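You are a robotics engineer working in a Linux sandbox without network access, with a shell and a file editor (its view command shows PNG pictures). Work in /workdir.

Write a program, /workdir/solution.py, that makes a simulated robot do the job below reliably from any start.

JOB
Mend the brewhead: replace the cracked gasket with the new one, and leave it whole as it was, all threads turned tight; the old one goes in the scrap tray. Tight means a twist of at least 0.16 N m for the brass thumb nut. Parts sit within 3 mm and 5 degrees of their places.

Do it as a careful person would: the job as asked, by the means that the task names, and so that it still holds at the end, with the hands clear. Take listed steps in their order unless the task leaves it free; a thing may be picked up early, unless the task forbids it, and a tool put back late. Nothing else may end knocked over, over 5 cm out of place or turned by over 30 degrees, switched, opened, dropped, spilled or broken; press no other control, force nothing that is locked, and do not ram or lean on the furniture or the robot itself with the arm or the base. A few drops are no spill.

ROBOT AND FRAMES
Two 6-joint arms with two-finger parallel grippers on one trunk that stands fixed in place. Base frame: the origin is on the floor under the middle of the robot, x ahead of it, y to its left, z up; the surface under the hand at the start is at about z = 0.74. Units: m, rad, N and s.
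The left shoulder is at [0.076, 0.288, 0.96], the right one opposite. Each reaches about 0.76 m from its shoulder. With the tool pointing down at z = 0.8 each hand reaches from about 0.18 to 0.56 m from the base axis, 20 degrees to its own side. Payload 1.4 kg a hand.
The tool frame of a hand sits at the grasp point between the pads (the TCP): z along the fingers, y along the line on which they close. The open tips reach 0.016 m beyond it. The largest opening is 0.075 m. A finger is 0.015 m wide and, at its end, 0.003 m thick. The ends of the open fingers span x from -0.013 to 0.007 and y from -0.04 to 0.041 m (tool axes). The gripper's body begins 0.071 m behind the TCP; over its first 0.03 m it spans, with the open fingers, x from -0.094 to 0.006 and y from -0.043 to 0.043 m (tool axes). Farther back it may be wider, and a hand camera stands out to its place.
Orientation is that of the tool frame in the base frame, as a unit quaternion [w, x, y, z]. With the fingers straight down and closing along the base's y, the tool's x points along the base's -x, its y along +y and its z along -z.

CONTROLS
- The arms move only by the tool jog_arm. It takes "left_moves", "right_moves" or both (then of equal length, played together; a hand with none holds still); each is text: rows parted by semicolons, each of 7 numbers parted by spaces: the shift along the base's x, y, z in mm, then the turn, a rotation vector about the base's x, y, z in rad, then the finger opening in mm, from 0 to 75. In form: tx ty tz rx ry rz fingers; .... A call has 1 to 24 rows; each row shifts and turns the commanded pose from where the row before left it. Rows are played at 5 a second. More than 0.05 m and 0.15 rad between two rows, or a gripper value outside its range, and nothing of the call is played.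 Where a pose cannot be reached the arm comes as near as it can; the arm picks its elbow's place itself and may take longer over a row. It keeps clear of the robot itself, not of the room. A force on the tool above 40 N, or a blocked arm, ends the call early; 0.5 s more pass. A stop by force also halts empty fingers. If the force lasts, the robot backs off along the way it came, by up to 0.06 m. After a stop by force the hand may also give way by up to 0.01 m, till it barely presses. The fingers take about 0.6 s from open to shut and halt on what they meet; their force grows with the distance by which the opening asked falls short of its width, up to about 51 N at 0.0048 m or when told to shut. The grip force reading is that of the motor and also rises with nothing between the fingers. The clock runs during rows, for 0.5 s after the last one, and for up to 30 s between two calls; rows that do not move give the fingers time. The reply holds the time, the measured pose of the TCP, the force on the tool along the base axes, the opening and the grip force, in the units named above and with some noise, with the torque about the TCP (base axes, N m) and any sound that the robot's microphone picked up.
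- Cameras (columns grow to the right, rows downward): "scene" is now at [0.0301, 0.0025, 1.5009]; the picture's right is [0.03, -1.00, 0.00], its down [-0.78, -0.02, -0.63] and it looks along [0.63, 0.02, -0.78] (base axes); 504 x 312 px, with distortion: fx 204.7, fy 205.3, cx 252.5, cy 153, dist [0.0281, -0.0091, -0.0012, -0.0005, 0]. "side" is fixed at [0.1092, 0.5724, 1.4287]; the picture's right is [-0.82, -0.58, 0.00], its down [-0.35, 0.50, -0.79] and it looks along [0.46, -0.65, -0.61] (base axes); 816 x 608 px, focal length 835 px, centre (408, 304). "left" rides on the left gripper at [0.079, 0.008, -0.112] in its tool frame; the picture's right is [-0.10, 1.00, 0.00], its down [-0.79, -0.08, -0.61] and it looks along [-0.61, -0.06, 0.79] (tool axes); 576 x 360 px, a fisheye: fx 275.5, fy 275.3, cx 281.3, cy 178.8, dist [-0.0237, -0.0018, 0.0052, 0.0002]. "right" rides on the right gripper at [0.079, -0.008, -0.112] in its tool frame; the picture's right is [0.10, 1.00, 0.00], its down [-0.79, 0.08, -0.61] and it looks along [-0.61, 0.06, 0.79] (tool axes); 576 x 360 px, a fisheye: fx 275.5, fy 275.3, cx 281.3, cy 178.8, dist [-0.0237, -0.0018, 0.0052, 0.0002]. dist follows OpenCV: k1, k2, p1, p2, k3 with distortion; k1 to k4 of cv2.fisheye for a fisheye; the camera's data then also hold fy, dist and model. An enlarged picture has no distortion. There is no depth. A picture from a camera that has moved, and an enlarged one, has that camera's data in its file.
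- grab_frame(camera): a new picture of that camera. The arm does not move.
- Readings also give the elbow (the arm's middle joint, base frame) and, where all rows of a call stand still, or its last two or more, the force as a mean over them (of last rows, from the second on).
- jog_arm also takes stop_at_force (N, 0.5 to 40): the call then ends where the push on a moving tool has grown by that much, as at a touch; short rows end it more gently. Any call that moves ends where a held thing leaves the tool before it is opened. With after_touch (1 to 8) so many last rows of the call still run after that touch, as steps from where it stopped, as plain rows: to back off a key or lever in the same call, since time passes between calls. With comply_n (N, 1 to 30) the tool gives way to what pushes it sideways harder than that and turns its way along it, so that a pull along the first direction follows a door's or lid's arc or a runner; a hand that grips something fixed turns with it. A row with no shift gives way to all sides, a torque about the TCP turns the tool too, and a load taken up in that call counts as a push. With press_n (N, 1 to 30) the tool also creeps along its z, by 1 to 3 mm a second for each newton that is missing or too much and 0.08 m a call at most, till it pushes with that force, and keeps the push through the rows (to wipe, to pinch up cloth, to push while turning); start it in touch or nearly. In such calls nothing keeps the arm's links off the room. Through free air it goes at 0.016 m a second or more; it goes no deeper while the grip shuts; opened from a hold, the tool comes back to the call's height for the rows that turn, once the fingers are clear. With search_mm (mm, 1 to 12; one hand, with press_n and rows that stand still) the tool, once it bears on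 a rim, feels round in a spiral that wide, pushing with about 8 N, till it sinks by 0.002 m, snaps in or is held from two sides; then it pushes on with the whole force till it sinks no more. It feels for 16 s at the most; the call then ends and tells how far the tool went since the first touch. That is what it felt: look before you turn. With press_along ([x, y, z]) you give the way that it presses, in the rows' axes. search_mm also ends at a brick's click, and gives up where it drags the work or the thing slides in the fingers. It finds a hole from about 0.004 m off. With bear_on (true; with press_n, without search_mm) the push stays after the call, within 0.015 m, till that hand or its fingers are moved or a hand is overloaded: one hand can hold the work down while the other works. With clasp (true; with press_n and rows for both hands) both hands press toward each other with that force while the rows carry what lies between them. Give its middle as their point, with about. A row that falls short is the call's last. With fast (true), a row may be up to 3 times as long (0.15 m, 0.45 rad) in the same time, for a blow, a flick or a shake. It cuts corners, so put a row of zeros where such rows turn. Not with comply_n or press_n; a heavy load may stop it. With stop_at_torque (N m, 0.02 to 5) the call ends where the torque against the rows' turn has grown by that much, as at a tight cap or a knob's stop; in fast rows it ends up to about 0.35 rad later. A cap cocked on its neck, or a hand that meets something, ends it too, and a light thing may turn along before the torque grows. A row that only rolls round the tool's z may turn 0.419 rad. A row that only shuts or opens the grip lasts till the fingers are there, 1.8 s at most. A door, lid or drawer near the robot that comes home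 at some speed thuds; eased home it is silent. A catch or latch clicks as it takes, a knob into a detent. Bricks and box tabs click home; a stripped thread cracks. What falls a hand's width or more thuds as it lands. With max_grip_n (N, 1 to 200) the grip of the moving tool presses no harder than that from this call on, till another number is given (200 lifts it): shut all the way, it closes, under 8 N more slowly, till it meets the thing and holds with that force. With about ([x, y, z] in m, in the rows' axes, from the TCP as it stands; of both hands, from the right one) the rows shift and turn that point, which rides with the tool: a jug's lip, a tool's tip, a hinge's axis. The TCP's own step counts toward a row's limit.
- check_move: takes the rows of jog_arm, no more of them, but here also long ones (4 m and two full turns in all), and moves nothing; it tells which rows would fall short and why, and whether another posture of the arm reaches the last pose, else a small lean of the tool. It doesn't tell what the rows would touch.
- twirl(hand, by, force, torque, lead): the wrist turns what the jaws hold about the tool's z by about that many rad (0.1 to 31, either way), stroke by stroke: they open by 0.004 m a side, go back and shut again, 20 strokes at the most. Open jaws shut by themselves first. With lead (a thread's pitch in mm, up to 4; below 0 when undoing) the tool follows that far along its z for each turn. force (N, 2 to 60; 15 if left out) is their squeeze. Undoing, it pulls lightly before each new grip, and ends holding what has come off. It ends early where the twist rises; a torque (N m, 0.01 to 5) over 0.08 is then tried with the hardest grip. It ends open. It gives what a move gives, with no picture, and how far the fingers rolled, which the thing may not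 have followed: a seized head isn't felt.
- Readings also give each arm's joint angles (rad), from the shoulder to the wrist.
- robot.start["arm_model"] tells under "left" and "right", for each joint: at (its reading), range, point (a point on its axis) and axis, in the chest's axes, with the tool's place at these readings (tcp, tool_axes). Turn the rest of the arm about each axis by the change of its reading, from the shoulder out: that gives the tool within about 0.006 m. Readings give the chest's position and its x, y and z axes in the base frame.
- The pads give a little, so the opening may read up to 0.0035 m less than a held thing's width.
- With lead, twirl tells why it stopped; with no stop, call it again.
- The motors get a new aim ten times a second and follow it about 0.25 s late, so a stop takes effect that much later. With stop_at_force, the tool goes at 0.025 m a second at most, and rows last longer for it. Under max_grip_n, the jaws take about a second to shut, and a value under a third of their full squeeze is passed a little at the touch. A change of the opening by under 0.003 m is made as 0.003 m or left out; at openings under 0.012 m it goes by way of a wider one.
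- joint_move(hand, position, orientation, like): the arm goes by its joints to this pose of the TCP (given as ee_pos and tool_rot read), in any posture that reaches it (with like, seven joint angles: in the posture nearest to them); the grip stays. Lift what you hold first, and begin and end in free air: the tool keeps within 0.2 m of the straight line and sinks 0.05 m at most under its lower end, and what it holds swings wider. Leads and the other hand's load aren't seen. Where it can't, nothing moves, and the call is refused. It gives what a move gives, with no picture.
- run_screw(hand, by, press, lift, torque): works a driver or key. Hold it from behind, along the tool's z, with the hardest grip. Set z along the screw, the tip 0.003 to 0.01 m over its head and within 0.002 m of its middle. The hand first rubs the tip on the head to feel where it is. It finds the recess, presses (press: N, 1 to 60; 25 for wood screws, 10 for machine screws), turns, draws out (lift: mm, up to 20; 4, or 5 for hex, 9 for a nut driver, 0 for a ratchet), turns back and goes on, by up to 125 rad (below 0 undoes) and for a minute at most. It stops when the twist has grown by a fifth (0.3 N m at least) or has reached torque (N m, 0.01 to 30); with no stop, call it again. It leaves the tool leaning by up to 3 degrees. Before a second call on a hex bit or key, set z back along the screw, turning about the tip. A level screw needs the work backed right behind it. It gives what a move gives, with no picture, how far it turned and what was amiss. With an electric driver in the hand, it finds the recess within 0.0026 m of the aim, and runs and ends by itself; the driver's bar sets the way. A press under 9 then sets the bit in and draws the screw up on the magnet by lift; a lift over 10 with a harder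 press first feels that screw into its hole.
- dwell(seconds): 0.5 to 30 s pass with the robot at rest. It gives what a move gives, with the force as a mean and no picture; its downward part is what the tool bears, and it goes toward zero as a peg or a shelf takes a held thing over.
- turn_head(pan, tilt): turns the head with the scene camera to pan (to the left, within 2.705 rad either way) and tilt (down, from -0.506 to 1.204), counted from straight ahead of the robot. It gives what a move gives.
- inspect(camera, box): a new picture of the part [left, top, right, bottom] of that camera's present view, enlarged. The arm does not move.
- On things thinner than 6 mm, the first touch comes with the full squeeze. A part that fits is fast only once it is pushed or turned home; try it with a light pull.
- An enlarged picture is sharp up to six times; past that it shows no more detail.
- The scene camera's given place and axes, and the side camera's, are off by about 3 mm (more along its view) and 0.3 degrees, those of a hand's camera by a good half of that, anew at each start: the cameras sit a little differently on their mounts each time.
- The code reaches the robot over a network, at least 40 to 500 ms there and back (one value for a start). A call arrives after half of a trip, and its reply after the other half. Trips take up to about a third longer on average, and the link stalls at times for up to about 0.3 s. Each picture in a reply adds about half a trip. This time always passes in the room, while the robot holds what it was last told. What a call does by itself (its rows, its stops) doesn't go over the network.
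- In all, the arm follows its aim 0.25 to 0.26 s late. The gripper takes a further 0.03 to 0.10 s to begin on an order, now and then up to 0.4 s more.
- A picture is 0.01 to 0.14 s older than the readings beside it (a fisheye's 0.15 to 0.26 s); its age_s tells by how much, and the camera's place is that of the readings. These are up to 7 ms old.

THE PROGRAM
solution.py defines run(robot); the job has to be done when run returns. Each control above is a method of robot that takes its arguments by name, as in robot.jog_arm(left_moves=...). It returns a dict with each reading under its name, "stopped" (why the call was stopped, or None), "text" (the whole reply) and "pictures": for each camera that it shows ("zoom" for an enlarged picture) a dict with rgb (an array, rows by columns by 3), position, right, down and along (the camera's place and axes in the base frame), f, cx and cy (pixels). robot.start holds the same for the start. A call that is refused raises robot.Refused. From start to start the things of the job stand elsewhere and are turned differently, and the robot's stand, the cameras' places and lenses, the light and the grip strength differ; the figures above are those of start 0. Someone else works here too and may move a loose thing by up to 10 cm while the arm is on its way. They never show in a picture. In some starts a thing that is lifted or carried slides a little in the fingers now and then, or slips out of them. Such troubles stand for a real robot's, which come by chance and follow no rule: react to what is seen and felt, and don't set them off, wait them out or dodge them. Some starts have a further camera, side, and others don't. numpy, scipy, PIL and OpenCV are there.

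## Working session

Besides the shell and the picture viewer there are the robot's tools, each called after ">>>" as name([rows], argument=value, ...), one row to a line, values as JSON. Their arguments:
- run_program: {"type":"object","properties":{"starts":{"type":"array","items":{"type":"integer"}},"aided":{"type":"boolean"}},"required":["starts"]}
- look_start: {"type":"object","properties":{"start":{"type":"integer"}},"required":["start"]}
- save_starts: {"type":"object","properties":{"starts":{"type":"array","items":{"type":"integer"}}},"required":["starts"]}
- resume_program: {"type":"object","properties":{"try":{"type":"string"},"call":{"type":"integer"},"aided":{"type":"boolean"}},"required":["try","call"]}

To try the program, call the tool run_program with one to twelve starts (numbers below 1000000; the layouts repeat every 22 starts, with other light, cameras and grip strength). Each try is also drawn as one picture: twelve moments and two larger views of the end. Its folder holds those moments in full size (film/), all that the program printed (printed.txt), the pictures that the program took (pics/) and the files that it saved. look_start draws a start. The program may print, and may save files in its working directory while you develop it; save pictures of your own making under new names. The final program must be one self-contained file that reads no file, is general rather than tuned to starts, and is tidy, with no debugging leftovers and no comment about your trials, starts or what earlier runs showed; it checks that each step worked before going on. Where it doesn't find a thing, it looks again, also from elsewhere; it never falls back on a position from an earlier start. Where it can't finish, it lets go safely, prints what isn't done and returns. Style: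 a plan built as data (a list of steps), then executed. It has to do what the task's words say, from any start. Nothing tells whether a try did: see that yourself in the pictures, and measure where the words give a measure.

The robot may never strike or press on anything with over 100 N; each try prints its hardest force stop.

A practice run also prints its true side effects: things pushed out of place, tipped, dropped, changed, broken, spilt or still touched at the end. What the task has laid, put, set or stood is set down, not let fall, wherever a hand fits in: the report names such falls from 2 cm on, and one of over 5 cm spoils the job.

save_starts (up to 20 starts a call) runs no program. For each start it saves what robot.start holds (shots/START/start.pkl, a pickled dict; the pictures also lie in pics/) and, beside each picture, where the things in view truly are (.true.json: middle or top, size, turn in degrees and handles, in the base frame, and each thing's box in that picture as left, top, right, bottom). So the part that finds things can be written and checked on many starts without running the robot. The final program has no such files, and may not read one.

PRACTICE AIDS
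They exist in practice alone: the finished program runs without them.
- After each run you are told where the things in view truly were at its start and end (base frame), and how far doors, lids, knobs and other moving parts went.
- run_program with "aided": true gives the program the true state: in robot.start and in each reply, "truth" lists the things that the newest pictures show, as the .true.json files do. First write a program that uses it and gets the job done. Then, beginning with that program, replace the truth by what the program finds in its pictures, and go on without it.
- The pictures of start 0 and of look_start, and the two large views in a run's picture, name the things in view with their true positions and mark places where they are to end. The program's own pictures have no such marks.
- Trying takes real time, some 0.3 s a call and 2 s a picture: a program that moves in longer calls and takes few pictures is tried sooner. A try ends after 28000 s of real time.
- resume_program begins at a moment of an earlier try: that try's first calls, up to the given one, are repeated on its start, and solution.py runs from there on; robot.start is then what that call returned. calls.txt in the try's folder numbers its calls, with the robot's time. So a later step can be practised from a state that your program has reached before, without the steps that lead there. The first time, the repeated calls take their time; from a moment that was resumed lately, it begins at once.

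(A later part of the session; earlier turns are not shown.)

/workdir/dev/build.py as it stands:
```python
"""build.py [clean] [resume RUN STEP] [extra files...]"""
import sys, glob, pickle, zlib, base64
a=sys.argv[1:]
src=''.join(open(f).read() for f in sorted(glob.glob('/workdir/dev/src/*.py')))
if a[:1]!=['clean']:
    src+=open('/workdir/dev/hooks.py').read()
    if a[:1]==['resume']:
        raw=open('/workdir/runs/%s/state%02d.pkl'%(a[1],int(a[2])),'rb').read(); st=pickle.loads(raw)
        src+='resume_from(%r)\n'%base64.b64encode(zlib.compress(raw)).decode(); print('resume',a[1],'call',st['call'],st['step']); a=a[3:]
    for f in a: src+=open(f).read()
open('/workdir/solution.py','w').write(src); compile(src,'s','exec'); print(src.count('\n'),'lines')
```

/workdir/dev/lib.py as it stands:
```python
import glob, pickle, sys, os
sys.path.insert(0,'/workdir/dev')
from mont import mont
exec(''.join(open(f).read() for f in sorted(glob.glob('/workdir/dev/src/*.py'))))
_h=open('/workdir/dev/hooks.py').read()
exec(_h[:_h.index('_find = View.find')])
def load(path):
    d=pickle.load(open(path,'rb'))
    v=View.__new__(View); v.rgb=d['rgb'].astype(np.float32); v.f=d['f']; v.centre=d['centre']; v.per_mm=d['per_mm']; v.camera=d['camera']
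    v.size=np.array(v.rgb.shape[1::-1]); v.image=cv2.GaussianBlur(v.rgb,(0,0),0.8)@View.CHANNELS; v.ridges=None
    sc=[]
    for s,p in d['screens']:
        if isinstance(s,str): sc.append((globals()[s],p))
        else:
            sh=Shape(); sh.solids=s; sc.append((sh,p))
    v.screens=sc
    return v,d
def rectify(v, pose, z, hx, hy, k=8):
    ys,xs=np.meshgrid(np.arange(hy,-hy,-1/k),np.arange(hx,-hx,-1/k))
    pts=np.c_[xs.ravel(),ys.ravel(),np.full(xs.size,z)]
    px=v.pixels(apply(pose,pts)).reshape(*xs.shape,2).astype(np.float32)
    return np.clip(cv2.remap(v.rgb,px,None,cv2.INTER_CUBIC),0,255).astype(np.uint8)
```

```bash
cd /workdir/dev && wc -l src/*.py hooks.py build.py lib.py && cat src/10_geometry.py src/20_shapes.py
```

```text
  106 src/10_geometry.py
  223 src/20_shapes.py
  151 src/30_pictures.py
  221 src/40_arm.py
  125 src/50_bench.py
  177 src/60_hands.py
  211 src/70_job.py
  121 hooks.py
   11 build.py
   22 lib.py
 1368 total
"""Mend the brewhead: take it apart, swap the gasket, and build it up again.

Lengths are in mm and angles in rad; poses are 4 x 4 matrices in the base frame.
Things are found by fitting their outlines to enlarged pictures. The brewhead also
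serves as a landmark, from which each arm learns how far its readings are off.
"""
import math
from dataclasses import dataclass

import cv2
import numpy as np
from numpy.linalg import inv, norm
from scipy.spatial import ConvexHull
from scipy.spatial.transform import Rotation

DEG = math.pi / 180
UP = np.array([0.0, 0.0, 1.0])


class Stuck(Exception):
    """A step cannot be finished."""


class Mishap(Exception):
    """Something went wrong that a fresh try of the step can put right."""


# ---------------------------------------------------------------- geometry

def frame(turn=np.eye(3), at=(0, 0, 0)):
    pose = np.eye(4)
    pose[:3, :3], pose[:3, 3] = turn, at
    return pose


def rotation(vector):
    return cv2.Rodrigues(np.array(vector, float))[0]


def shift(x, y, z):
    return frame(at=(x, y, z))


def level(at, yaw=0.0):
    return frame(rotation(UP * yaw), at)


def apply(pose, points):
    return np.asarray(points, float) @ pose[:3, :3].T + pose[:3, 3]


def offset(pose, origin):
    """The shift and rotation vector that lead from origin to pose."""
    turn = Rotation.from_matrix(pose[:3, :3] @ origin[:3, :3].T).as_rotvec()
    return np.r_[pose[:3, 3] - origin[:3, 3], turn]


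def nudged(pose, step):
    return frame(rotation(step[3:]) @ pose[:3, :3], pose[:3, 3] + step[:3])


def yaw_of(pose):
    return math.atan2(pose[1, 0], pose[0, 0])


def raised(pose, height):
    return shift(0, 0, height) @ pose


def tilt_of(pose):
    return math.acos(np.clip(pose[2, 2], -1, 1))


def wrap(angle, period=2 * math.pi):
    return (angle + period / 2) % period - period / 2


def circle(radius, count=24, centre=(0, 0)):
    angles = np.arange(count) * 2 * math.pi / count
    return radius * np.c_[np.cos(angles), np.sin(angles)] + centre


def rectangle(half_x, half_y, centre=(0, 0)):
    return np.array([(1, 1), (-1, 1), (-1, -1), (1, -1)]) * (half_x, half_y) + centre


def prism(outline, low, high):
    return np.array([(x, y, z) for x, y in outline for z in (low, high)], float)


def faces(points):
    """The planes that bound the convex hull of the points."""
    return np.unique(ConvexHull(points).equations.round(6), axis=0)


def blocked(eye, points, solids):
    """Which of the points one of the convex solids hides from the eye."""
    hidden = np.zeros(len(points), bool)
    for planes in solids:
        slope = (points - eye) @ planes[:, :3].T + 1e-9
        cut = -(planes[:, :3] @ eye + planes[:, 3] + 0.25) / slope
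        enters = np.maximum(np.where(slope < 0, cut, 0).max(1), 0)
        hidden |= enters < np.minimum(np.where(slope > 0, cut, 1).min(1), 1)
    return hidden


# ---------------------------------------------------------------- shapes

class Shape:
    """A thing as a camera sees it: points along its edges, and solids that hide them.

    The origin is the middle of its foot, and z is its axis.
    """

    def __init__(self, period=0.0):
        self.period = period  # the turn after which it looks the same; 0 if it is round
        self.samples = np.zeros((0, 7))  # point, tangent, shows only as a silhouette
        self.drums = []
        self.solids = []
        self.corners = np.zeros((0, 3))

    def edge(self, outline, z, counts=(1,), rounded=False):
        rows = []
        for i, (a, b) in enumerate(zip(outline, np.roll(outline, -1, 0))):
            count = counts[i % len(counts)]
            for t in (np.arange(count) + 1) / (count + 1):
                rows.append([*(a + (b - a) * t), z, *((b - a) / norm(b - a)), 0, rounded])
        self.samples = np.r_[self.samples, rows]

    def rim(self, radius, z, count=48, centre=(0, 0), rounded=False):
        self.edge(circle(radius / math.cos(math.pi / count), count, centre), z, rounded=rounded)

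    def block(self, outline, low, high):
        points = prism(outline, low, high)
        self.solids.append(faces(points))
        self.corners = np.r_[self.corners, points]
        self.radius, self.height = norm(self.corners[:, :2], axis=1).max(), self.corners[:, 2].max()
        self.middle = UP * self.height / 2

    def drum(self, radius, low, high, count, centre=(0, 0), bore=0):
        heights = low + (high - low) * (np.arange(count) + 1) / (count + 1)
        self.drums.append((np.array(centre, float), radius, heights))
        outer, inner = circle(radius, 24, centre), circle(bore * 1.04, 24, centre)
        if not bore:
            return self.block(outer, low, high)
        for i in range(0, 24, 2):
            self.block([outer[i - 2], outer[i - 1], outer[i], inner[i], inner[i - 2]], low, high)

    def seen_from(self, eye):
        """The edge points that show from there, and their tangents."""
        rows = [self.samples]
        for centre, radius, heights in self.drums:
            away = eye[:2] - centre
            spread = math.acos(min(1.0, radius / norm(away)))
            for side in (1, -1):
                angle = math.atan2(away[1], away[0]) + side * spread
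                x, y = centre + radius * np.array([math.cos(angle), math.sin(angle)])
                rows.append(np.reshape([(x, y, z, 0, 0, side, 0) for z in heights], (-1, 7)))
        rows = np.concatenate(rows)
        rays = rows[:, :3] - eye
        beyond = rows[:, :3] + 5 * rows[:, 6:] * rays / norm(rays, axis=1, keepdims=True)
        rows = rows[~blocked(eye, beyond, self.solids)]
        return rows[:, :3], rows[:, 3:6]

    def distances(self, points, limit):
        """About how far from the shape those of the points are that lie within the limit."""
        near = ((points > self.corners.min(0) - limit) & (points < self.corners.max(0) + limit)).all(1)
        gaps = np.min([(points[near] @ planes[:, :3].T + planes[:, 3]).max(1) for planes in self.solids], axis=0)
        return gaps[gaps < limit]


STUD_Y, STUD_TOP = 46.0, 90.4


def body_shape():
    shape = Shape(period=2 * math.pi)
    shape.edge(rectangle(49.8, 84.8), 6.8, (20, 34), rounded=True)
    shape.edge(rectangle(49.7, 84.7), 0.5, (20, 34))
    shape.block(rectangle(49.7, 84.7), 0, 6.8)
    shape.edge(rectangle(7.1, 25.1, (-41.6, 0)), 8.3, (7, 22))
    for screw in rectangle(38, 73):
        shape.rim(4.75, 8.3, 10, screw)
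    shape.rim(33, 8.2, 40)
    shape.drum(33, 8, 40, 8)
    half = np.array([(35.8, 14.2), (12.9, 59.8), (-12.9, 59.8), (-35.8, 14.2)])
    flange = np.r_[half, -half]
    shape.edge(flange, 40.3, (16, 7))
    shape.edge(flange, 49.5, (16, 7), rounded=True)
    shape.block(flange, 40.3, 49.5)
    shape.block(circle(16), 50, 55)
    for y in (STUD_Y, -STUD_Y):
        shape.drum(3.85, 52, STUD_TOP - 1.5, 14, (0, y))
        shape.rim(2.96, STUD_TOP, 16, (0, y))
    return shape


def nut_shape():
    shape = Shape()
    shape.rim(8, 0, 24)
    shape.drum(8, 0, 5.2, 2)
    shape.rim(13.8, 5.2)
    shape.rim(13.6, 17)
    shape.drum(13.8, 5.2, 17, 7, bore=5)
    return shape


def clamp_shape():
    shape = Shape(period=math.pi)
    quarter = np.r_[circle(27.8, 72)[1:11], [(14.4, 24.2), (12.5, 27.5), (11.8, 31)], circle(11.8, 36, (0, STUD_Y))[:9]]
    half = np.r_[[(27.8, 0)], quarter, [(0, STUD_Y + 11.8)], quarter[::-1] * (-1, 1)]
    outline = np.r_[half, -half]
    counts = np.ceil(norm(np.roll(outline, -1, 0) - outline, axis=1) / 3).astype(int)
    shape.edge(outline, 0.1, counts)
    shape.edge(outline, 8.8, counts)
    shape.rim(20.1, 8.9)
    shape.drum(27.8, 0, 9, 3, bore=20)
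    for side in (1, -1):
        shape.drum(11.8, 0, 9, 3, (0, side * STUD_Y), bore=5)
        shape.rim(5.1, 8.9, 16, (0, side * STUD_Y))
        shape.block(rectangle(11.8, 9, (0, side * 31)), 0, 9)
    return shape


def screen_shape():
    shape = Shape()
    shape.drum(16, 0, 6, 0)
    shape.rim(25.9, 6)
    shape.rim(25.9, 10)
    shape.drum(25.9, 6, 10, 2)
    shape.drum(18.9, 10, 21, 5)
    shape.rim(17.8, 22)
    shape.block(circle(17.8), 21, 22)
    return shape


def gasket_shape():
    shape = Shape()
    for outer, inner in ((0.4, 1), (11.6, 11)):
        shape.rim(25.9, outer, 60)
        shape.rim(17, inner, 40)
    shape.drum(25.9, 1, 11, 5, bore=17)
    return shape


def tray_shape():
    shape = Shape(period=math.pi)
    bends = [circle(10, 16, centre)[np.arange(4 * i, 4 * i + 5) % 16] for i, centre in enumerate(rectangle(40, 50))]
    for z in (0.5, 24.5):
        shape.edge(np.concatenate(bends), z, (1, 1, 1, 1, 18))
    shape.block(np.concatenate(bends), 0, 4)
    for side in (1, -1):
        shape.block(rectangle(2, 54, (side * 48, 0)), 0, 24.5)
        shape.block(rectangle(44, 2, (0, side * 58)), 0, 24.5)
    return shape


BODY, NUT, CLAMP = body_shape(), nut_shape(), clamp_shape()
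SCREEN, GASKET, TRAY = screen_shape(), gasket_shape(), tray_shape()

PAD = np.array([-1.0, 0.0, 9.5])  # middle of the finger blades, in the tool frame
TIP_DROP = 8.0  # how far the tips of a leaning hand reach below it


def finger_corners(opening, side, margin=0.0):
    near, far = -margin, margin
    corners = [(x, y, 16 + far) for x in (6 + far, -6 + near) for y in (near, 3 + far)]
    corners += [(x, y, -72) for x in (5 + far, -78) for y in (near, 32 + far)]
    return np.array([(x, side * (opening / 2 + y), z) for x, y, z in corners])


def hand_shape(opening):
    """The gripper, a little enlarged, as it stands in its own camera's view."""
    shape = Shape()
    shape.solids = [faces(finger_corners(opening, side, 1.0)) for side in (1, -1)]
    shape.block(rectangle(52, 70, (-42, 0)), -150, -64)
    return shape


def hand_points(opening):
    """Points along the fingers' edges, under the gripper's body and round its camera."""
    points = []
    for side in (1, -1):
        corners = finger_corners(opening, side)
        points += [corners[:4] + (corners[4:] - corners[:4]) * t for t in np.linspace(0, 1, 15)]
    points += [[(x, y, -71) for x in range(-94, 7, 20) for y in range(-60, 61, 20)]]
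    points += [[(x, y, z) for x, z in ((55, -105), (78, -100), (100, -95), (105, -130)) for y in (-28, 0, 28)]]
    return np.concatenate(points)


@dataclass(frozen=True)
class Grip:
    width: float  # of the part between the fingers
    opening: float  # of the fingers on their way to it
    tips: float  # height of the fingertips over the part's foot
    squeeze: float  # N
    aside: float = 0.0  # from the part's axis to the middle between the fingers


@dataclass(eq=False)
class Thing:
    name: str
    shape: Shape
    colour: tuple  # logarithm of its red, green and blue over those of the table
    grip: Grip = None
    seat: tuple = None  # its place on the brewhead
    mouth: float = 0.0  # how far above its seat it meets what it fits on
    pose: np.ndarray = None

    @property
    def middle(self):
        return apply(self.pose, self.shape.middle)


def job_things():
    brass, black, steel = (0.0, -0.4, -1.3), (-1.0, -1.0, -1.0), (0.3, 0.3, 0.3)
    red, brown, blue = (0.1, -0.9, -1.0), (-0.9, -1.1, -1.2), (-1.0, -0.4, -0.1)
    by_wall, by_knurl = Grip(9, 25, 6, 25, aside=21.5), Grip(27.5, 46, 3.5, 40)
    return [
        Thing("brewhead", BODY, brass),
        Thing("scrap tray", TRAY, blue),
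        Thing("new gasket", GASKET, red, by_wall, (0, 0, 50), 5),
        Thing("cracked gasket", GASKET, brown, by_wall, (0, 0, 50), 5),
        Thing("shower screen", SCREEN, steel, Grip(38, 56, 12, 40), (0, 0, 56), 6),
        Thing("clamp plate", CLAMP, black, Grip(56, 73, 1.5, 50), (0, 0, 66), STUD_TOP - 66),
        Thing("first thumb nut", NUT, brass, by_knurl, (0, -STUD_Y, 75.3), STUD_TOP - 75.3),
        Thing("second thumb nut", NUT, brass, by_knurl, (0, STUD_Y, 75.3), STUD_TOP - 75.3),
    ]
```

```bash
cd /workdir/dev && cat src/30_pictures.py src/40_arm.py
```

```text
# ---------------------------------------------------------------- pictures

def camera_pose(picture):
    axes = np.c_[picture["right"], picture["down"], picture["along"]]
    return frame(Rotation.from_matrix(axes).as_matrix(), np.array(picture["position"]) * 1000)


def box_around(lens, points, margin=6):
    """The box in a camera's plain picture that holds these points (camera frame)."""
    sideways = np.maximum(norm(points[:, :2], axis=1), 1e-6)
    angle = np.minimum(np.arctan2(sideways, points[:, 2]), 1.3)
    fisheye = lens.get("model") == "fisheye"
    radius = angle * (1 + lens["dist"][0] * angle ** 2) if fisheye else np.tan(angle)
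    pixels = lens["f"] * points[:, :2] * (radius / sideways)[:, None] + (lens["cx"], lens["cy"])
    size = np.array(lens["rgb"].shape[1::-1])
    low = np.clip(pixels.min(0) - margin, 0, size - 30)
    high = np.clip(pixels.max(0) + margin, low + 30, size)
    return [int(value) for value in (*low, *high)]


@dataclass
class Match:
    pose: np.ndarray
    score: float = 0.0  # the share of the outline that the picture confirms
    spread: np.ndarray = None  # covariance of the pose, in the thing's own axes


class View:
    """An enlarged picture, with the camera's pose and the things that may hide others."""

    CHANNELS = np.array([[0.33, 0.4, 0.7], [0.34, 0.4, -0.7], [0.33, -0.8, 0.0]], np.float32)

    def __init__(self, picture, camera, depth, screens):
        self.camera, self.screens = camera, screens
        rgb = np.asarray(picture["rgb"], np.float32)
        scale = 0.5 if picture["f"] / depth > 6 else 1.0
        self.rgb = cv2.resize(rgb, None, fx=scale, fy=scale, interpolation=cv2.INTER_AREA)
        self.f = picture["f"] * scale
        self.centre = np.array([picture["cx"], picture["cy"]]) * scale - 0.5
        self.size = np.array(self.rgb.shape[1::-1])
        self.per_mm = self.f / depth
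        self.image = cv2.GaussianBlur(self.rgb, (0, 0), 0.8) @ self.CHANNELS
        self.ridges = None

    def pixels(self, points):
        local = apply(inv(self.camera), points)
        return self.f * local[:, :2] / np.maximum(local[:, 2:], 1.0) + self.centre

    def on_plane(self, pixel, height):
        ray = self.camera[:3, :3] @ [*((pixel - self.centre) / self.f), 1]
        return self.camera[:3, 3] + ray * (height - self.camera[2, 3]) / ray[2]

    def visible(self, points):
        pixels = self.pixels(points)
        shown = ((pixels > 3) & (pixels < self.size - 4)).all(1)
        for shape, pose in self.screens:
            back = inv(pose)
            shown &= ~blocked(apply(back, self.camera[:3, 3]), apply(back, points), shape.solids)
        return shown

    def outline(self, shape, pose):
        points, tangents = shape.seen_from(apply(inv(pose), self.camera[:3, 3]))
        shown = self.visible(apply(pose, points))
        return points[shown], tangents[shown]

    def trace(self, pose, points, tangents):
        """Where the edge points fall in the picture, and the edges' normals there."""
        pixels = self.pixels(apply(pose, points))
        along = self.pixels(apply(pose, points + 0.1 * tangents)) - pixels
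        along /= norm(along, axis=1, keepdims=True) + 1e-12
        return pixels, along[:, ::-1] * (1, -1)

    def nearest_edges(self, pixels, normals, reach):
        """How far along each normal the picture has an edge, and how clear that edge is."""
        steps = np.arange(-reach - 2, reach + 3)
        profile = 0
        for aside in (-1.5, 0, 1.5):
            starts = pixels + aside * normals[:, ::-1] * (1, -1)
            grid = (starts[:, None] + steps[:, None] * normals[:, None]).astype(np.float32)
            profile += cv2.remap(self.image, grid, None, cv2.INTER_LINEAR, borderMode=cv2.BORDER_REPLICATE)
        slope = norm(profile[:, 2:] - profile[:, :-2], axis=2) / 6
        before, here, after, steps = slope[:, :-2], slope[:, 1:-1], slope[:, 2:], steps[2:-2]
        peaks = np.where((here >= before) & (here > after), np.minimum(here, 15), 0)
        best = np.arange(len(pixels)), (peaks * np.exp(-2 * (steps / reach) ** 2)).argmax(1)
        bend = np.minimum(before[best] - 2 * here[best] + after[best], -1e-6)
        fine = np.clip(0.5 * (before[best] - after[best]) / bend, -0.5, 0.5)
        return steps[best[1]] + fine, np.clip((peaks[best] - 2) / 8, 0, 1)

    def refine(self, shape, pose, guess, doubt):
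        """Pull the outline onto the picture's edges; doubt tells how far off the guess may be."""
        prior = np.diag(1 / np.square(doubt))
        close = max(1.0, 0.33 * self.per_mm)
        for turn, reach in enumerate((12, 9, 7, 5, 4, 3, 3)):
            if turn % 3 == 0:
                points, tangents = self.outline(shape, pose)
                if len(points) < 20:
                    return Match(pose)
            pixels, normals = self.trace(pose, points, tangents)
            misses, clarity = self.nearest_edges(pixels, normals, reach)
            seen = inv(self.camera) @ pose
            local = apply(seen, points)
            pull = np.c_[normals, -(normals * local[:, :2]).sum(1) / local[:, 2]]
            pull = pull * self.f / local[:, 2:] @ seen[:3, :3]
            slopes = np.c_[pull, np.cross(points, pull)]
            back, step = offset(inv(pose) @ guess, np.eye(4)), np.zeros(6)
            for _ in range(4):
                weights = clarity / (1 + (5 * (misses - slopes @ step) / reach) ** 2) / close ** 2 / 2
                weighted = slopes.T * weights
                spread = inv(weighted @ slopes + prior)
                step = spread @ (weighted @ misses + prior @ back)
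            pose = pose @ nudged(np.eye(4), step)
        agree = (abs(misses - slopes @ step) < close) * np.minimum(3 * clarity, 1)
        return Match(pose, float(agree.mean()), spread)

    def likely_shifts(self, shape, pose, span):
        """Shifts of the outline, by up to span pixels, that lay it on edges of the same direction."""
        if self.ridges is None:
            dx, dy = cv2.Sobel(self.image, -1, 1, 0) / 8, cv2.Sobel(self.image, -1, 0, 1) / 8
            xx, xy, yy = (dx * dx).sum(2), (dx * dy).sum(2), (dy * dy).sum(2)
            self.ridges = []
            for c, s in circle(1, 16)[:8]:
                power = c * c * xx + 2 * c * s * xy + s * s * yy
                ridge = np.clip((np.sqrt(abs(power)) - 2) / 8, 0, 1) * (power > 0.87 * (xx + yy))
                ridge = cv2.dilate(ridge.astype(np.float32), np.ones((5, 5)))
                ridge = cv2.GaussianBlur(ridge, (0, 0), 2)[::3, ::3]
                self.ridges.append(ridge - 0.6 * cv2.blur(ridge, (11, 11)))
        pixels, normals = self.trace(pose, *self.outline(shape, pose))
        sectors = np.round(np.arctan2(normals[:, 1], normals[:, 0]) * 8 / math.pi).astype(int) % 8
        half = int(span / 3) + 1
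        padded = np.pad(self.ridges, ((0, 0), (half, half), (half, half)))
        votes = np.zeros((2 * half + 1, 2 * half + 1), np.float32)
        for (u, v), sector in zip(np.round(pixels / 3).astype(int), sectors):
            votes += padded[sector, v:v + 2 * half + 1, u:u + 2 * half + 1] / len(pixels)
        peaks = np.argwhere((votes == cv2.dilate(votes, np.ones((5, 5)))) & (votes > 0))
        return [(votes[v, u], 3.0 * np.array([u - half, v - half])) for v, u in peaks]

    def find(self, shape, guesses, doubt, span, tries=3):
        """The best fit of the shape within about span mm of one of the guessed poses."""
        starts = []
        for guess in guesses:
            middle = apply(guess, shape.corners.mean(0))
            pixel, depth = self.pixels([middle])[0], apply(inv(self.camera), middle)[2]
            scatter = guess[:3, :3] @ np.diag(np.square(doubt[:3])) @ guess[:3, :3].T
            slopes = (self.pixels(middle + np.eye(3)) - pixel).T
            gain = scatter @ slopes.T @ inv(slopes @ scatter @ slopes.T + np.eye(2))
            for votes, moved in self.likely_shifts(shape, guess, span * self.f / depth):
                starts.append((votes, shift(*(gain @ moved)) @ guess, guess))
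        starts = [(0, guesses[0], guesses[0])] + sorted(starts, key=lambda start: -start[0])[:tries]
        return max((self.refine(shape, pose, guess, doubt) for _, pose, guess in starts), key=lambda m: m.score)


# ---------------------------------------------------------------- arms

OPEN = 75.0
LEAN = 25 * DEG  # the blades stand upright at this lean, and the arm reaches far with it
STRAIGHT_DOWN = np.diag([-1.0, 1.0, -1.0])


def hand_pose(point, heading, lean=LEAN):
    """The tool with its pads at the point, and its fingers leaning out along the heading."""
    turn = rotation(UP * heading) @ rotation((0, -lean, 0)) @ STRAIGHT_DOWN
    return frame(turn, np.asarray(point) - turn @ PAD)


def heading_of(tool):
    return math.atan2(-tool[0, 1], tool[1, 1])


def between(start, end, share):
    """A pose of the tool on its way; the hand swings round by the front."""
    swing = heading_of(end) - heading_of(start)
    step = offset(frame(rotation(-UP * swing) @ end[:3, :3], end[:3, 3]), start)
    return nudged(nudged(start, step * share), np.r_[0, 0, 0, UP * swing * share])


class Arm:
    """One arm. Its poses are true ones: it learns from sightings how its readings err."""

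    # Likely sizes of the errors: the joints' zeros, the stand's pose and the camera mount's turn.
    STEADY = np.r_[np.array([1, 1, 1, 5, 3, 3]) * DEG, 15, 10, 8, np.full(6, 0.3 * DEG)]
    WANDERING = np.r_[2.5, 2.5, 1.2, np.full(3, 0.25 * DEG)]
    PLAY = np.r_[0.35, 0.5, 0.35, np.full(3, 0.08 * DEG)]
    POSTURE_SCALE = np.array([0.6, 0.6, 0.35, 0.8, 0.8, 2.0])

    def __init__(self, robot, side):
        self.robot, self.side, self.reply = robot, side, robot.start
        model = robot.start["arm_model"][side]
        chest = frame(np.array(robot.start["chest axes"]).T, np.array(robot.start["chest position"]) * 1000)
        self.stand, shoulder, _, elbow, wrist, knuckle, roll = apply(chest, np.array(model["point"]) * 1000)
        tool = chest @ frame(np.array(model["tool_axes"]).T, np.array(model["tcp"]) * 1000)
        self.knuckle = np.r_[apply(inv(tool), roll)[:2], apply(inv(tool), knuckle)[2]]
        self.shoulder = norm((shoulder - self.stand)[:2]), shoulder[2]
        self.links = norm(elbow - shoulder), norm(wrist - elbow), norm(apply(tool, self.knuckle) - wrist)
        self.lens = robot.start["pictures"][side]
        self.note(robot.start)
        self.mount = self.told_mount = inv(self.reading) @ camera_pose(self.lens)
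        self.aim, self.opening = self.reading, OPEN
        self.sightings, self.weights = [], None
        self.load, self.grasp = None, None  # the thing held, and its pose in the tool frame
        self.trail, self.idle_force = np.zeros(6), self.force  # as read while sinking through free air

    # Kinematics

    def posture(self, pose):
        """Joint angles for a tool pose, and how each of the steady errors moves the tool there."""
        upper, fore, short = self.links
        tip, along = pose[:3, 3], pose[:3, 2]
        knuckle = apply(pose, self.knuckle)
        bearing = self.bearing(knuckle)
        out, across, _ = rotation(UP * bearing).T
        pitch = math.atan2(along @ out, along[2]) % (2 * math.pi)
        link = out * math.sin(pitch) + UP * math.cos(pitch)
        wrist, hinge = knuckle - short * link, np.cross(link, across)
        shoulder = np.r_[self.stand[:2], self.shoulder[1]] + self.shoulder[0] * out
        span = wrist - shoulder
        bend = math.acos(np.clip((span @ span - upper ** 2 - fore ** 2) / (2 * upper * fore), -1, 1))
        lift = math.atan2(span @ out, span[2]) - math.atan2(fore * math.sin(bend), upper + fore * math.cos(bend))
        elbow = shoulder + upper * (out * math.sin(lift) + UP * math.cos(lift))
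        roll = math.atan2(pose[:3, 1] @ hinge, -pose[:3, 0] @ hinge)
        angles = np.array([bearing, lift, bend, pitch - lift - bend, math.asin(along @ across), roll])
        axes = np.array([UP, across, across, across, hinge, along])
        levers = tip - np.array([self.stand, shoulder, elbow, wrist, knuckle, knuckle])
        return angles, np.c_[np.c_[np.cross(axes, levers), axes].T, np.eye(6), np.r_[np.zeros((3, 3)), pose[:3, :3]]]

    def bearing(self, point):
        return math.atan2(point[1] - self.stand[1], point[0] - self.stand[0])

    def slack(self, pose):
        """How far the nearest joint is from its limit, or the elbow from being straight."""
        _, _, bend, pitch, side, roll = self.posture(self.as_read(pose))[0]
        return min(bend - 0.3, 2.6 - bend, 1.75 - pitch, pitch + 1.25, 1.5 - abs(side), 2.05 - abs(roll))

    # The error of the readings

    def kinship(self, one, other):
        """Covariance of the errors in two postures."""
        near = math.exp(-0.5 * norm((one[0] - other[0]) / self.POSTURE_SCALE) ** 2)
        return (one[1] * self.STEADY ** 2) @ other[1].T + near * np.diag(self.WANDERING ** 2)

    def learn(self, pose, spread):
        """Take note that the tool truly stands at this pose."""
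        noise = spread + np.diag(self.PLAY ** 2)
        self.sightings.append((self.posture(self.reading), offset(pose, self.reading), noise))
        if len(self.sightings) > 50:
            angles = np.array([posture[0] for posture, _, _ in self.sightings]) / self.POSTURE_SCALE
            gaps = [norm(angles[i + 1:] - angles[i], axis=1).min() for i in range(len(angles) - 5)]
            del self.sightings[int(np.argmin(gaps))]
        postures, errors, noises = zip(*self.sightings)
        table = np.block([[self.kinship(a, b) + n * (a is b) for b in postures] for a, n in zip(postures, noises)])
        self.weights = np.linalg.solve(table, np.concatenate(errors)).reshape(-1, 6)

    def error(self, reading):
        if not self.sightings:
            return np.zeros(6)
        here = self.posture(reading)
        return sum(self.kinship(here, seen[0]) @ weight for seen, weight in zip(self.sightings, self.weights))

    def as_read(self, pose):
        reading = pose
        for _ in range(3):
            reading = nudged(pose, -self.error(reading))
        return reading

    @property
    def pose(self):
        return nudged(self.reading, self.error(self.reading))

    # Readings and pictures

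    def note(self, reply):
        self.reply = reply
        w, x, y, z = reply[self.side + "_tool_rot"]
        turn = Rotation.from_quat([x, y, z, w]).as_matrix()
        self.reading = frame(turn, np.array(reply[self.side + "_ee_pos"]) * 1000)
        self.width = reply[self.side + "_width"] * 1000
        self.force, self.twist = reply[self.side + "_force"][2], reply[self.side + "_ft_torque"][2]

    def look(self, points, screens=()):
        """An enlarged picture of these points from the hand's camera."""
        local = apply(inv(self.pose @ self.mount), points)
        picture = self.robot.inspect(camera=self.side, box=box_around(self.lens, local))["pictures"]["zoom"]
        self.reading = camera_pose(picture) @ inv(self.told_mount)
        pose = self.pose
        return View(picture, pose @ self.mount, local[:, 2].mean(), [(hand_shape(self.width), pose), *screens])

    def find_own_fingertips(self):
        """Place the camera on the hand by where it sees the tips; these must stand before a bare surface."""
        tips = np.array([(5.0, side * (self.width / 2 + 1.65), 15.2) for side in (1, -1)])
        view = self.look(apply(self.pose, np.r_[tips + 8, tips - 8]))
        grey, reach = view.image[..., 0], int(6 * view.per_mm)
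        crossing, sides = np.zeros((3, 3)), np.zeros(3)
        for tip, (u, v) in zip(tips, view.pixels(apply(self.pose, tips)).astype(int) - reach):
            patch = grey[max(v, 0):v + 2 * reach, max(u, 0):u + 2 * reach]
            dark, bright = np.percentile(patch, 3), np.median(patch[:reach // 3])
            rows, columns = np.nonzero(patch < (dark + bright) / 2)
            if dark > 0.7 * bright or rows.min() == 0:
                return False
            end = rows < rows.min() + view.per_mm
            pixel = np.array([max(u, 0) + columns[end].mean(), max(v, 0) + rows.min() - 0.5])
            ray = self.mount[:3, :3] @ [*((pixel - view.centre) / view.f), 1]
            across = np.eye(3) - np.outer(ray, ray) / (ray @ ray)
            crossing, sides = crossing + across, sides + across @ tip
        place = np.linalg.solve(crossing, sides)
        if norm(place - self.told_mount[:3, 3]) > 7:
            return False
        self.mount = frame(self.mount[:3, :3], place)
        return True

    # Moving

    def send(self, aims, rest=0, pace=25.0, opening=None, **options):
        """Set the fingers, lead the commanded pose through the aims at pace mm a row, and rest for some rows."""
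        path = [self.aim]
        if opening is not None:
            self.opening = opening
            path.append(self.aim)
        for aim in aims:
            start = path[-1]
            step = offset(aim, start)
            count = max(1, math.ceil(norm(step[:3]) / pace), math.ceil(norm(step[3:]) / 0.148))
            path += [nudged(start, step * (i + 1) / count) for i in range(count)]
        path += [path[-1]] * rest
        rows = [" ".join(f"{value:.5f}" for value in (*offset(b, a), self.opening)) for a, b in zip(path, path[1:])]
        for first in range(0, len(rows), 24):
            self.note(self.robot.jog_arm(**{self.side + "_moves": "; ".join(rows[first:first + 24])}, **options))
            if self.reply["stopped"]:
                self.aim = self.reading
                raise Mishap(f"the {self.side} arm was stopped: {self.reply['stopped']}")
        self.aim = path[-1]

    def move(self, *poses, **options):
        self.send([self.as_read(pose) for pose in poses], **options)

    def push(self, step, **options):
        """Shift the commanded pose, or shift and turn it."""
        self.send([nudged(self.aim, np.r_[step, np.zeros(6 - len(step))])], **options)

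    def fingers(self, opening, **options):
        self.send([], rest=1, opening=opening, **options)

    def trim(self, goal, within=0.5, rounds=7):
        """Take out what the soft joints leave of the way to the goal, sideways and in turn."""
        for _ in range(rounds):
            miss = offset(goal, self.pose)
            if norm(miss[:2]) < within and norm(miss[3:]) < 1.2 * within * DEG and abs(miss[2]) < 4:
                break
            self.push(miss * (0.8, 0.9, 0.5 * (abs(miss[2]) > 2), 0.5, 0.5, 0.6))

    @property
    def pressure(self):
        """How far the commanded pose lies beyond what the tool bears on."""
        return self.reading[2, 3] - self.aim[2, 3] - self.trail[2]

    def sink(self, goal, pace=5.0):
        """Go straight down to the goal in short steps. False if something bears the tool before."""
        for _ in range(40):
            miss, height = offset(goal, self.pose), self.reading[2, 3]
            if miss[2] > -0.5:
                return True
            down = min(0.3 - 0.7 * miss[2], pace)
            self.push(np.r_[0.6 * np.clip(miss[:2], -2, 2), -down])
            if height - self.reading[2, 3] > 0.8 * down:
                self.trail, self.idle_force = offset(self.reading, self.aim), self.force
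            elif self.pressure > 9 or self.pressure > 3 and self.force > self.idle_force + 3:
                break
        return False

    def ease(self, pressure=1.0):
        """Take the strain out of the joints, but for a light push downward."""
        self.send([raised(nudged(self.reading, -self.trail), -pressure)])
```

```bash
cd /workdir/dev && cat src/50_bench.py
```

```text
# ---------------------------------------------------------------- finding things

TABLE_HEIGHT = 740.0
CELL = 3.0  # size of a cell in the plan view of the table
GOOD_FIT = 0.55


def doubt(sideways, height, tilt, turn):
    return np.array([sideways, sideways, height, tilt * DEG, tilt * DEG, turn * DEG])


class Bench:
    """What stands where on the table, and the looking that keeps this up to date."""

    def __init__(self, robot):
        self.robot = robot
        self.arms = [Arm(robot, "left"), Arm(robot, "right")]
        self.things = {thing.name: thing for thing in job_things()}
        self.body, self.tray = self.things["brewhead"], self.things["scrap tray"]
        self.table = TABLE_HEIGHT
        self.cells = np.stack(np.meshgrid(np.arange(220, 720, CELL), np.arange(-480, 480, CELL), indexing="ij"), 2)
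        self.colours = self.busy = self.head_lens = None

    def seat(self, part):
        return self.body.pose @ shift(*part.seat)

    def others(self, *things):
        for arm in self.arms:
            if arm.load:
                arm.load.pose = arm.pose @ arm.grasp
        return [other for other in self.things.values() if other not in things and other.pose is not None]

    def screens(self, thing):
        return [(other.shape, other.pose) for other in self.others(thing)]

    # With the head

    def head_view(self, points, screens=()):
        local = apply(inv(camera_pose(self.head_lens)), points)
        picture = self.robot.inspect(camera="scene", box=box_around(self.head_lens, local))["pictures"]["zoom"]
        return View(picture, camera_pose(picture), local[:, 2].mean(), screens)

    def map_table(self, pan=0.0, tilt=1.0):
        """Make a plan view of the table: its colours, and where it is not bare."""
        self.robot.turn_head(pan=pan, tilt=tilt)
        self.head_lens = self.robot.grab_frame(camera="scene")["pictures"]["scene"]
        strips = []
        for cells in np.array_split(self.cells, 2, axis=1):
            points = np.insert(cells.reshape(-1, 2), 2, self.table + 8, axis=1)
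            view = self.head_view(points)
            grid = view.pixels(points).reshape(cells.shape).astype(np.float32)
            strips.append(cv2.remap(cv2.GaussianBlur(view.rgb, (0, 0), 1), grid, None, cv2.INTER_LINEAR))
        logs = np.log(np.concatenate(strips, axis=1) + 10)
        self.colours = logs - np.median(logs[20:-40, 40:-40], axis=(0, 1))
        slopes = np.hypot(cv2.Sobel(logs, -1, 1, 0), cv2.Sobel(logs, -1, 0, 1)).max(2) / 8
        self.busy = (slopes > 0.05) | (np.ptp(self.colours, axis=2) > 0.4)

    def likely_places(self, thing, count):
        """Where the plan view shows patches that may be the thing, the likeliest first."""
        likeness = np.exp(-2 * norm(self.colours - thing.colour, axis=2) ** 2)
        likeness = (likeness * cv2.dilate(self.busy.astype(np.uint8), np.ones((5, 5)))).astype(np.float32)
        size = min(thing.shape.radius, 40) / CELL
        patches = cv2.GaussianBlur(likeness, (0, 0), 0.8 * size) - cv2.GaussianBlur(likeness, (0, 0), 2 * size)
        peaks = patches == cv2.dilate(patches, np.ones((15, 15)))
        return self.cells[peaks][np.argsort(-patches[peaks])[:count]]

    def spot_from_head(self, thing):
        """Look closely at the likely places, and take the one where the thing's outline fits."""
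        yaws = np.arange(0, thing.shape.period, 10 * DEG) if thing.shape.period else [0.0]
        best = Match(None)
        for x, y in self.likely_places(thing, 8):
            place = (x, y, self.table)
            around = prism(circle(thing.shape.radius + 20, 8), 0, thing.shape.height)
            view = self.head_view(around + place, self.screens(thing))
            match = view.find(thing.shape, [level(place, yaw) for yaw in yaws], doubt(50, 3, 0.3, 10), 50, tries=6)
            best = max(best, match, key=lambda m: m.score)
            if best.score > 0.65:
                break
        if best.score > GOOD_FIT:
            thing.pose = level(best.pose[:3, 3], yaw_of(best.pose))
        return best.score > GOOD_FIT

    # With a hand

    def sight(self, arm):
        """Find the brewhead with the hand's camera, and learn from it where the hand truly is."""
        pose = self.body.pose
        ray = apply(inv(arm.pose @ arm.mount), self.body.middle)
        if abs(ray[0]) > 1.3 * ray[2] or abs(ray[1]) > 0.8 * ray[2]:
            return False
        view = arm.look(apply(pose, BODY.corners * (1.1 if arm.sightings else 1.4)), self.screens(self.body))
        for span, angle in ((8, 0.6), (40, 4))[len(arm.sightings) < 2:]:
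            match = view.find(BODY, [pose], doubt(span / 2.5, span / 2.5, angle, angle), span, tries=span // 8 + 2)
            if match.score > 0.6:
                lever = np.cross(np.eye(3), pose[:3, 3] - arm.pose[:3, 3])
                carry = np.block([[np.eye(3), lever], [np.zeros((3, 3)), np.eye(3)]]) @ np.kron(np.eye(2), pose[:3, :3])
                arm.learn(pose @ inv(match.pose) @ arm.pose, 4 * carry @ match.spread @ carry.T)
                return True
        return False

    def fit(self, arm, thing, unsure, span):
        """Fit the thing's outline near where it is thought to be."""
        screens, shape = self.screens(thing), thing.shape
        around = shape.middle + (shape.corners - shape.middle) * (1 + span / shape.radius)
        return arm.look(apply(thing.pose, around), screens).find(shape, [thing.pose], unsure, span)

    def see(self, arm, thing, span=12.0):
        """Measure where a thing rests."""
        match = self.fit(arm, thing, doubt(span / 2, 2, 1.5, 5), span)
        if match.score > GOOD_FIT:
            upright = tilt_of(match.pose) < 2.5 * DEG
            thing.pose = level(match.pose[:3, 3], yaw_of(match.pose)) if upright else match.pose
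        return match.score > GOOD_FIT

    def check_hold(self, arm):
        """Measure how the part sits in the fingers."""
        part = arm.load
        if not part.grip.width - 6 < arm.width < part.grip.width + 5:
            raise Mishap(f"the {part.name} is not in the fingers")
        match = self.fit(arm, part, doubt(3, 3, 4, 3), 8)
        if match.score < 0.45:
            raise Mishap(f"the {part.name} does not sit in the fingers as it was taken")
        part.pose, arm.grasp = match.pose, inv(arm.pose) @ match.pose
```

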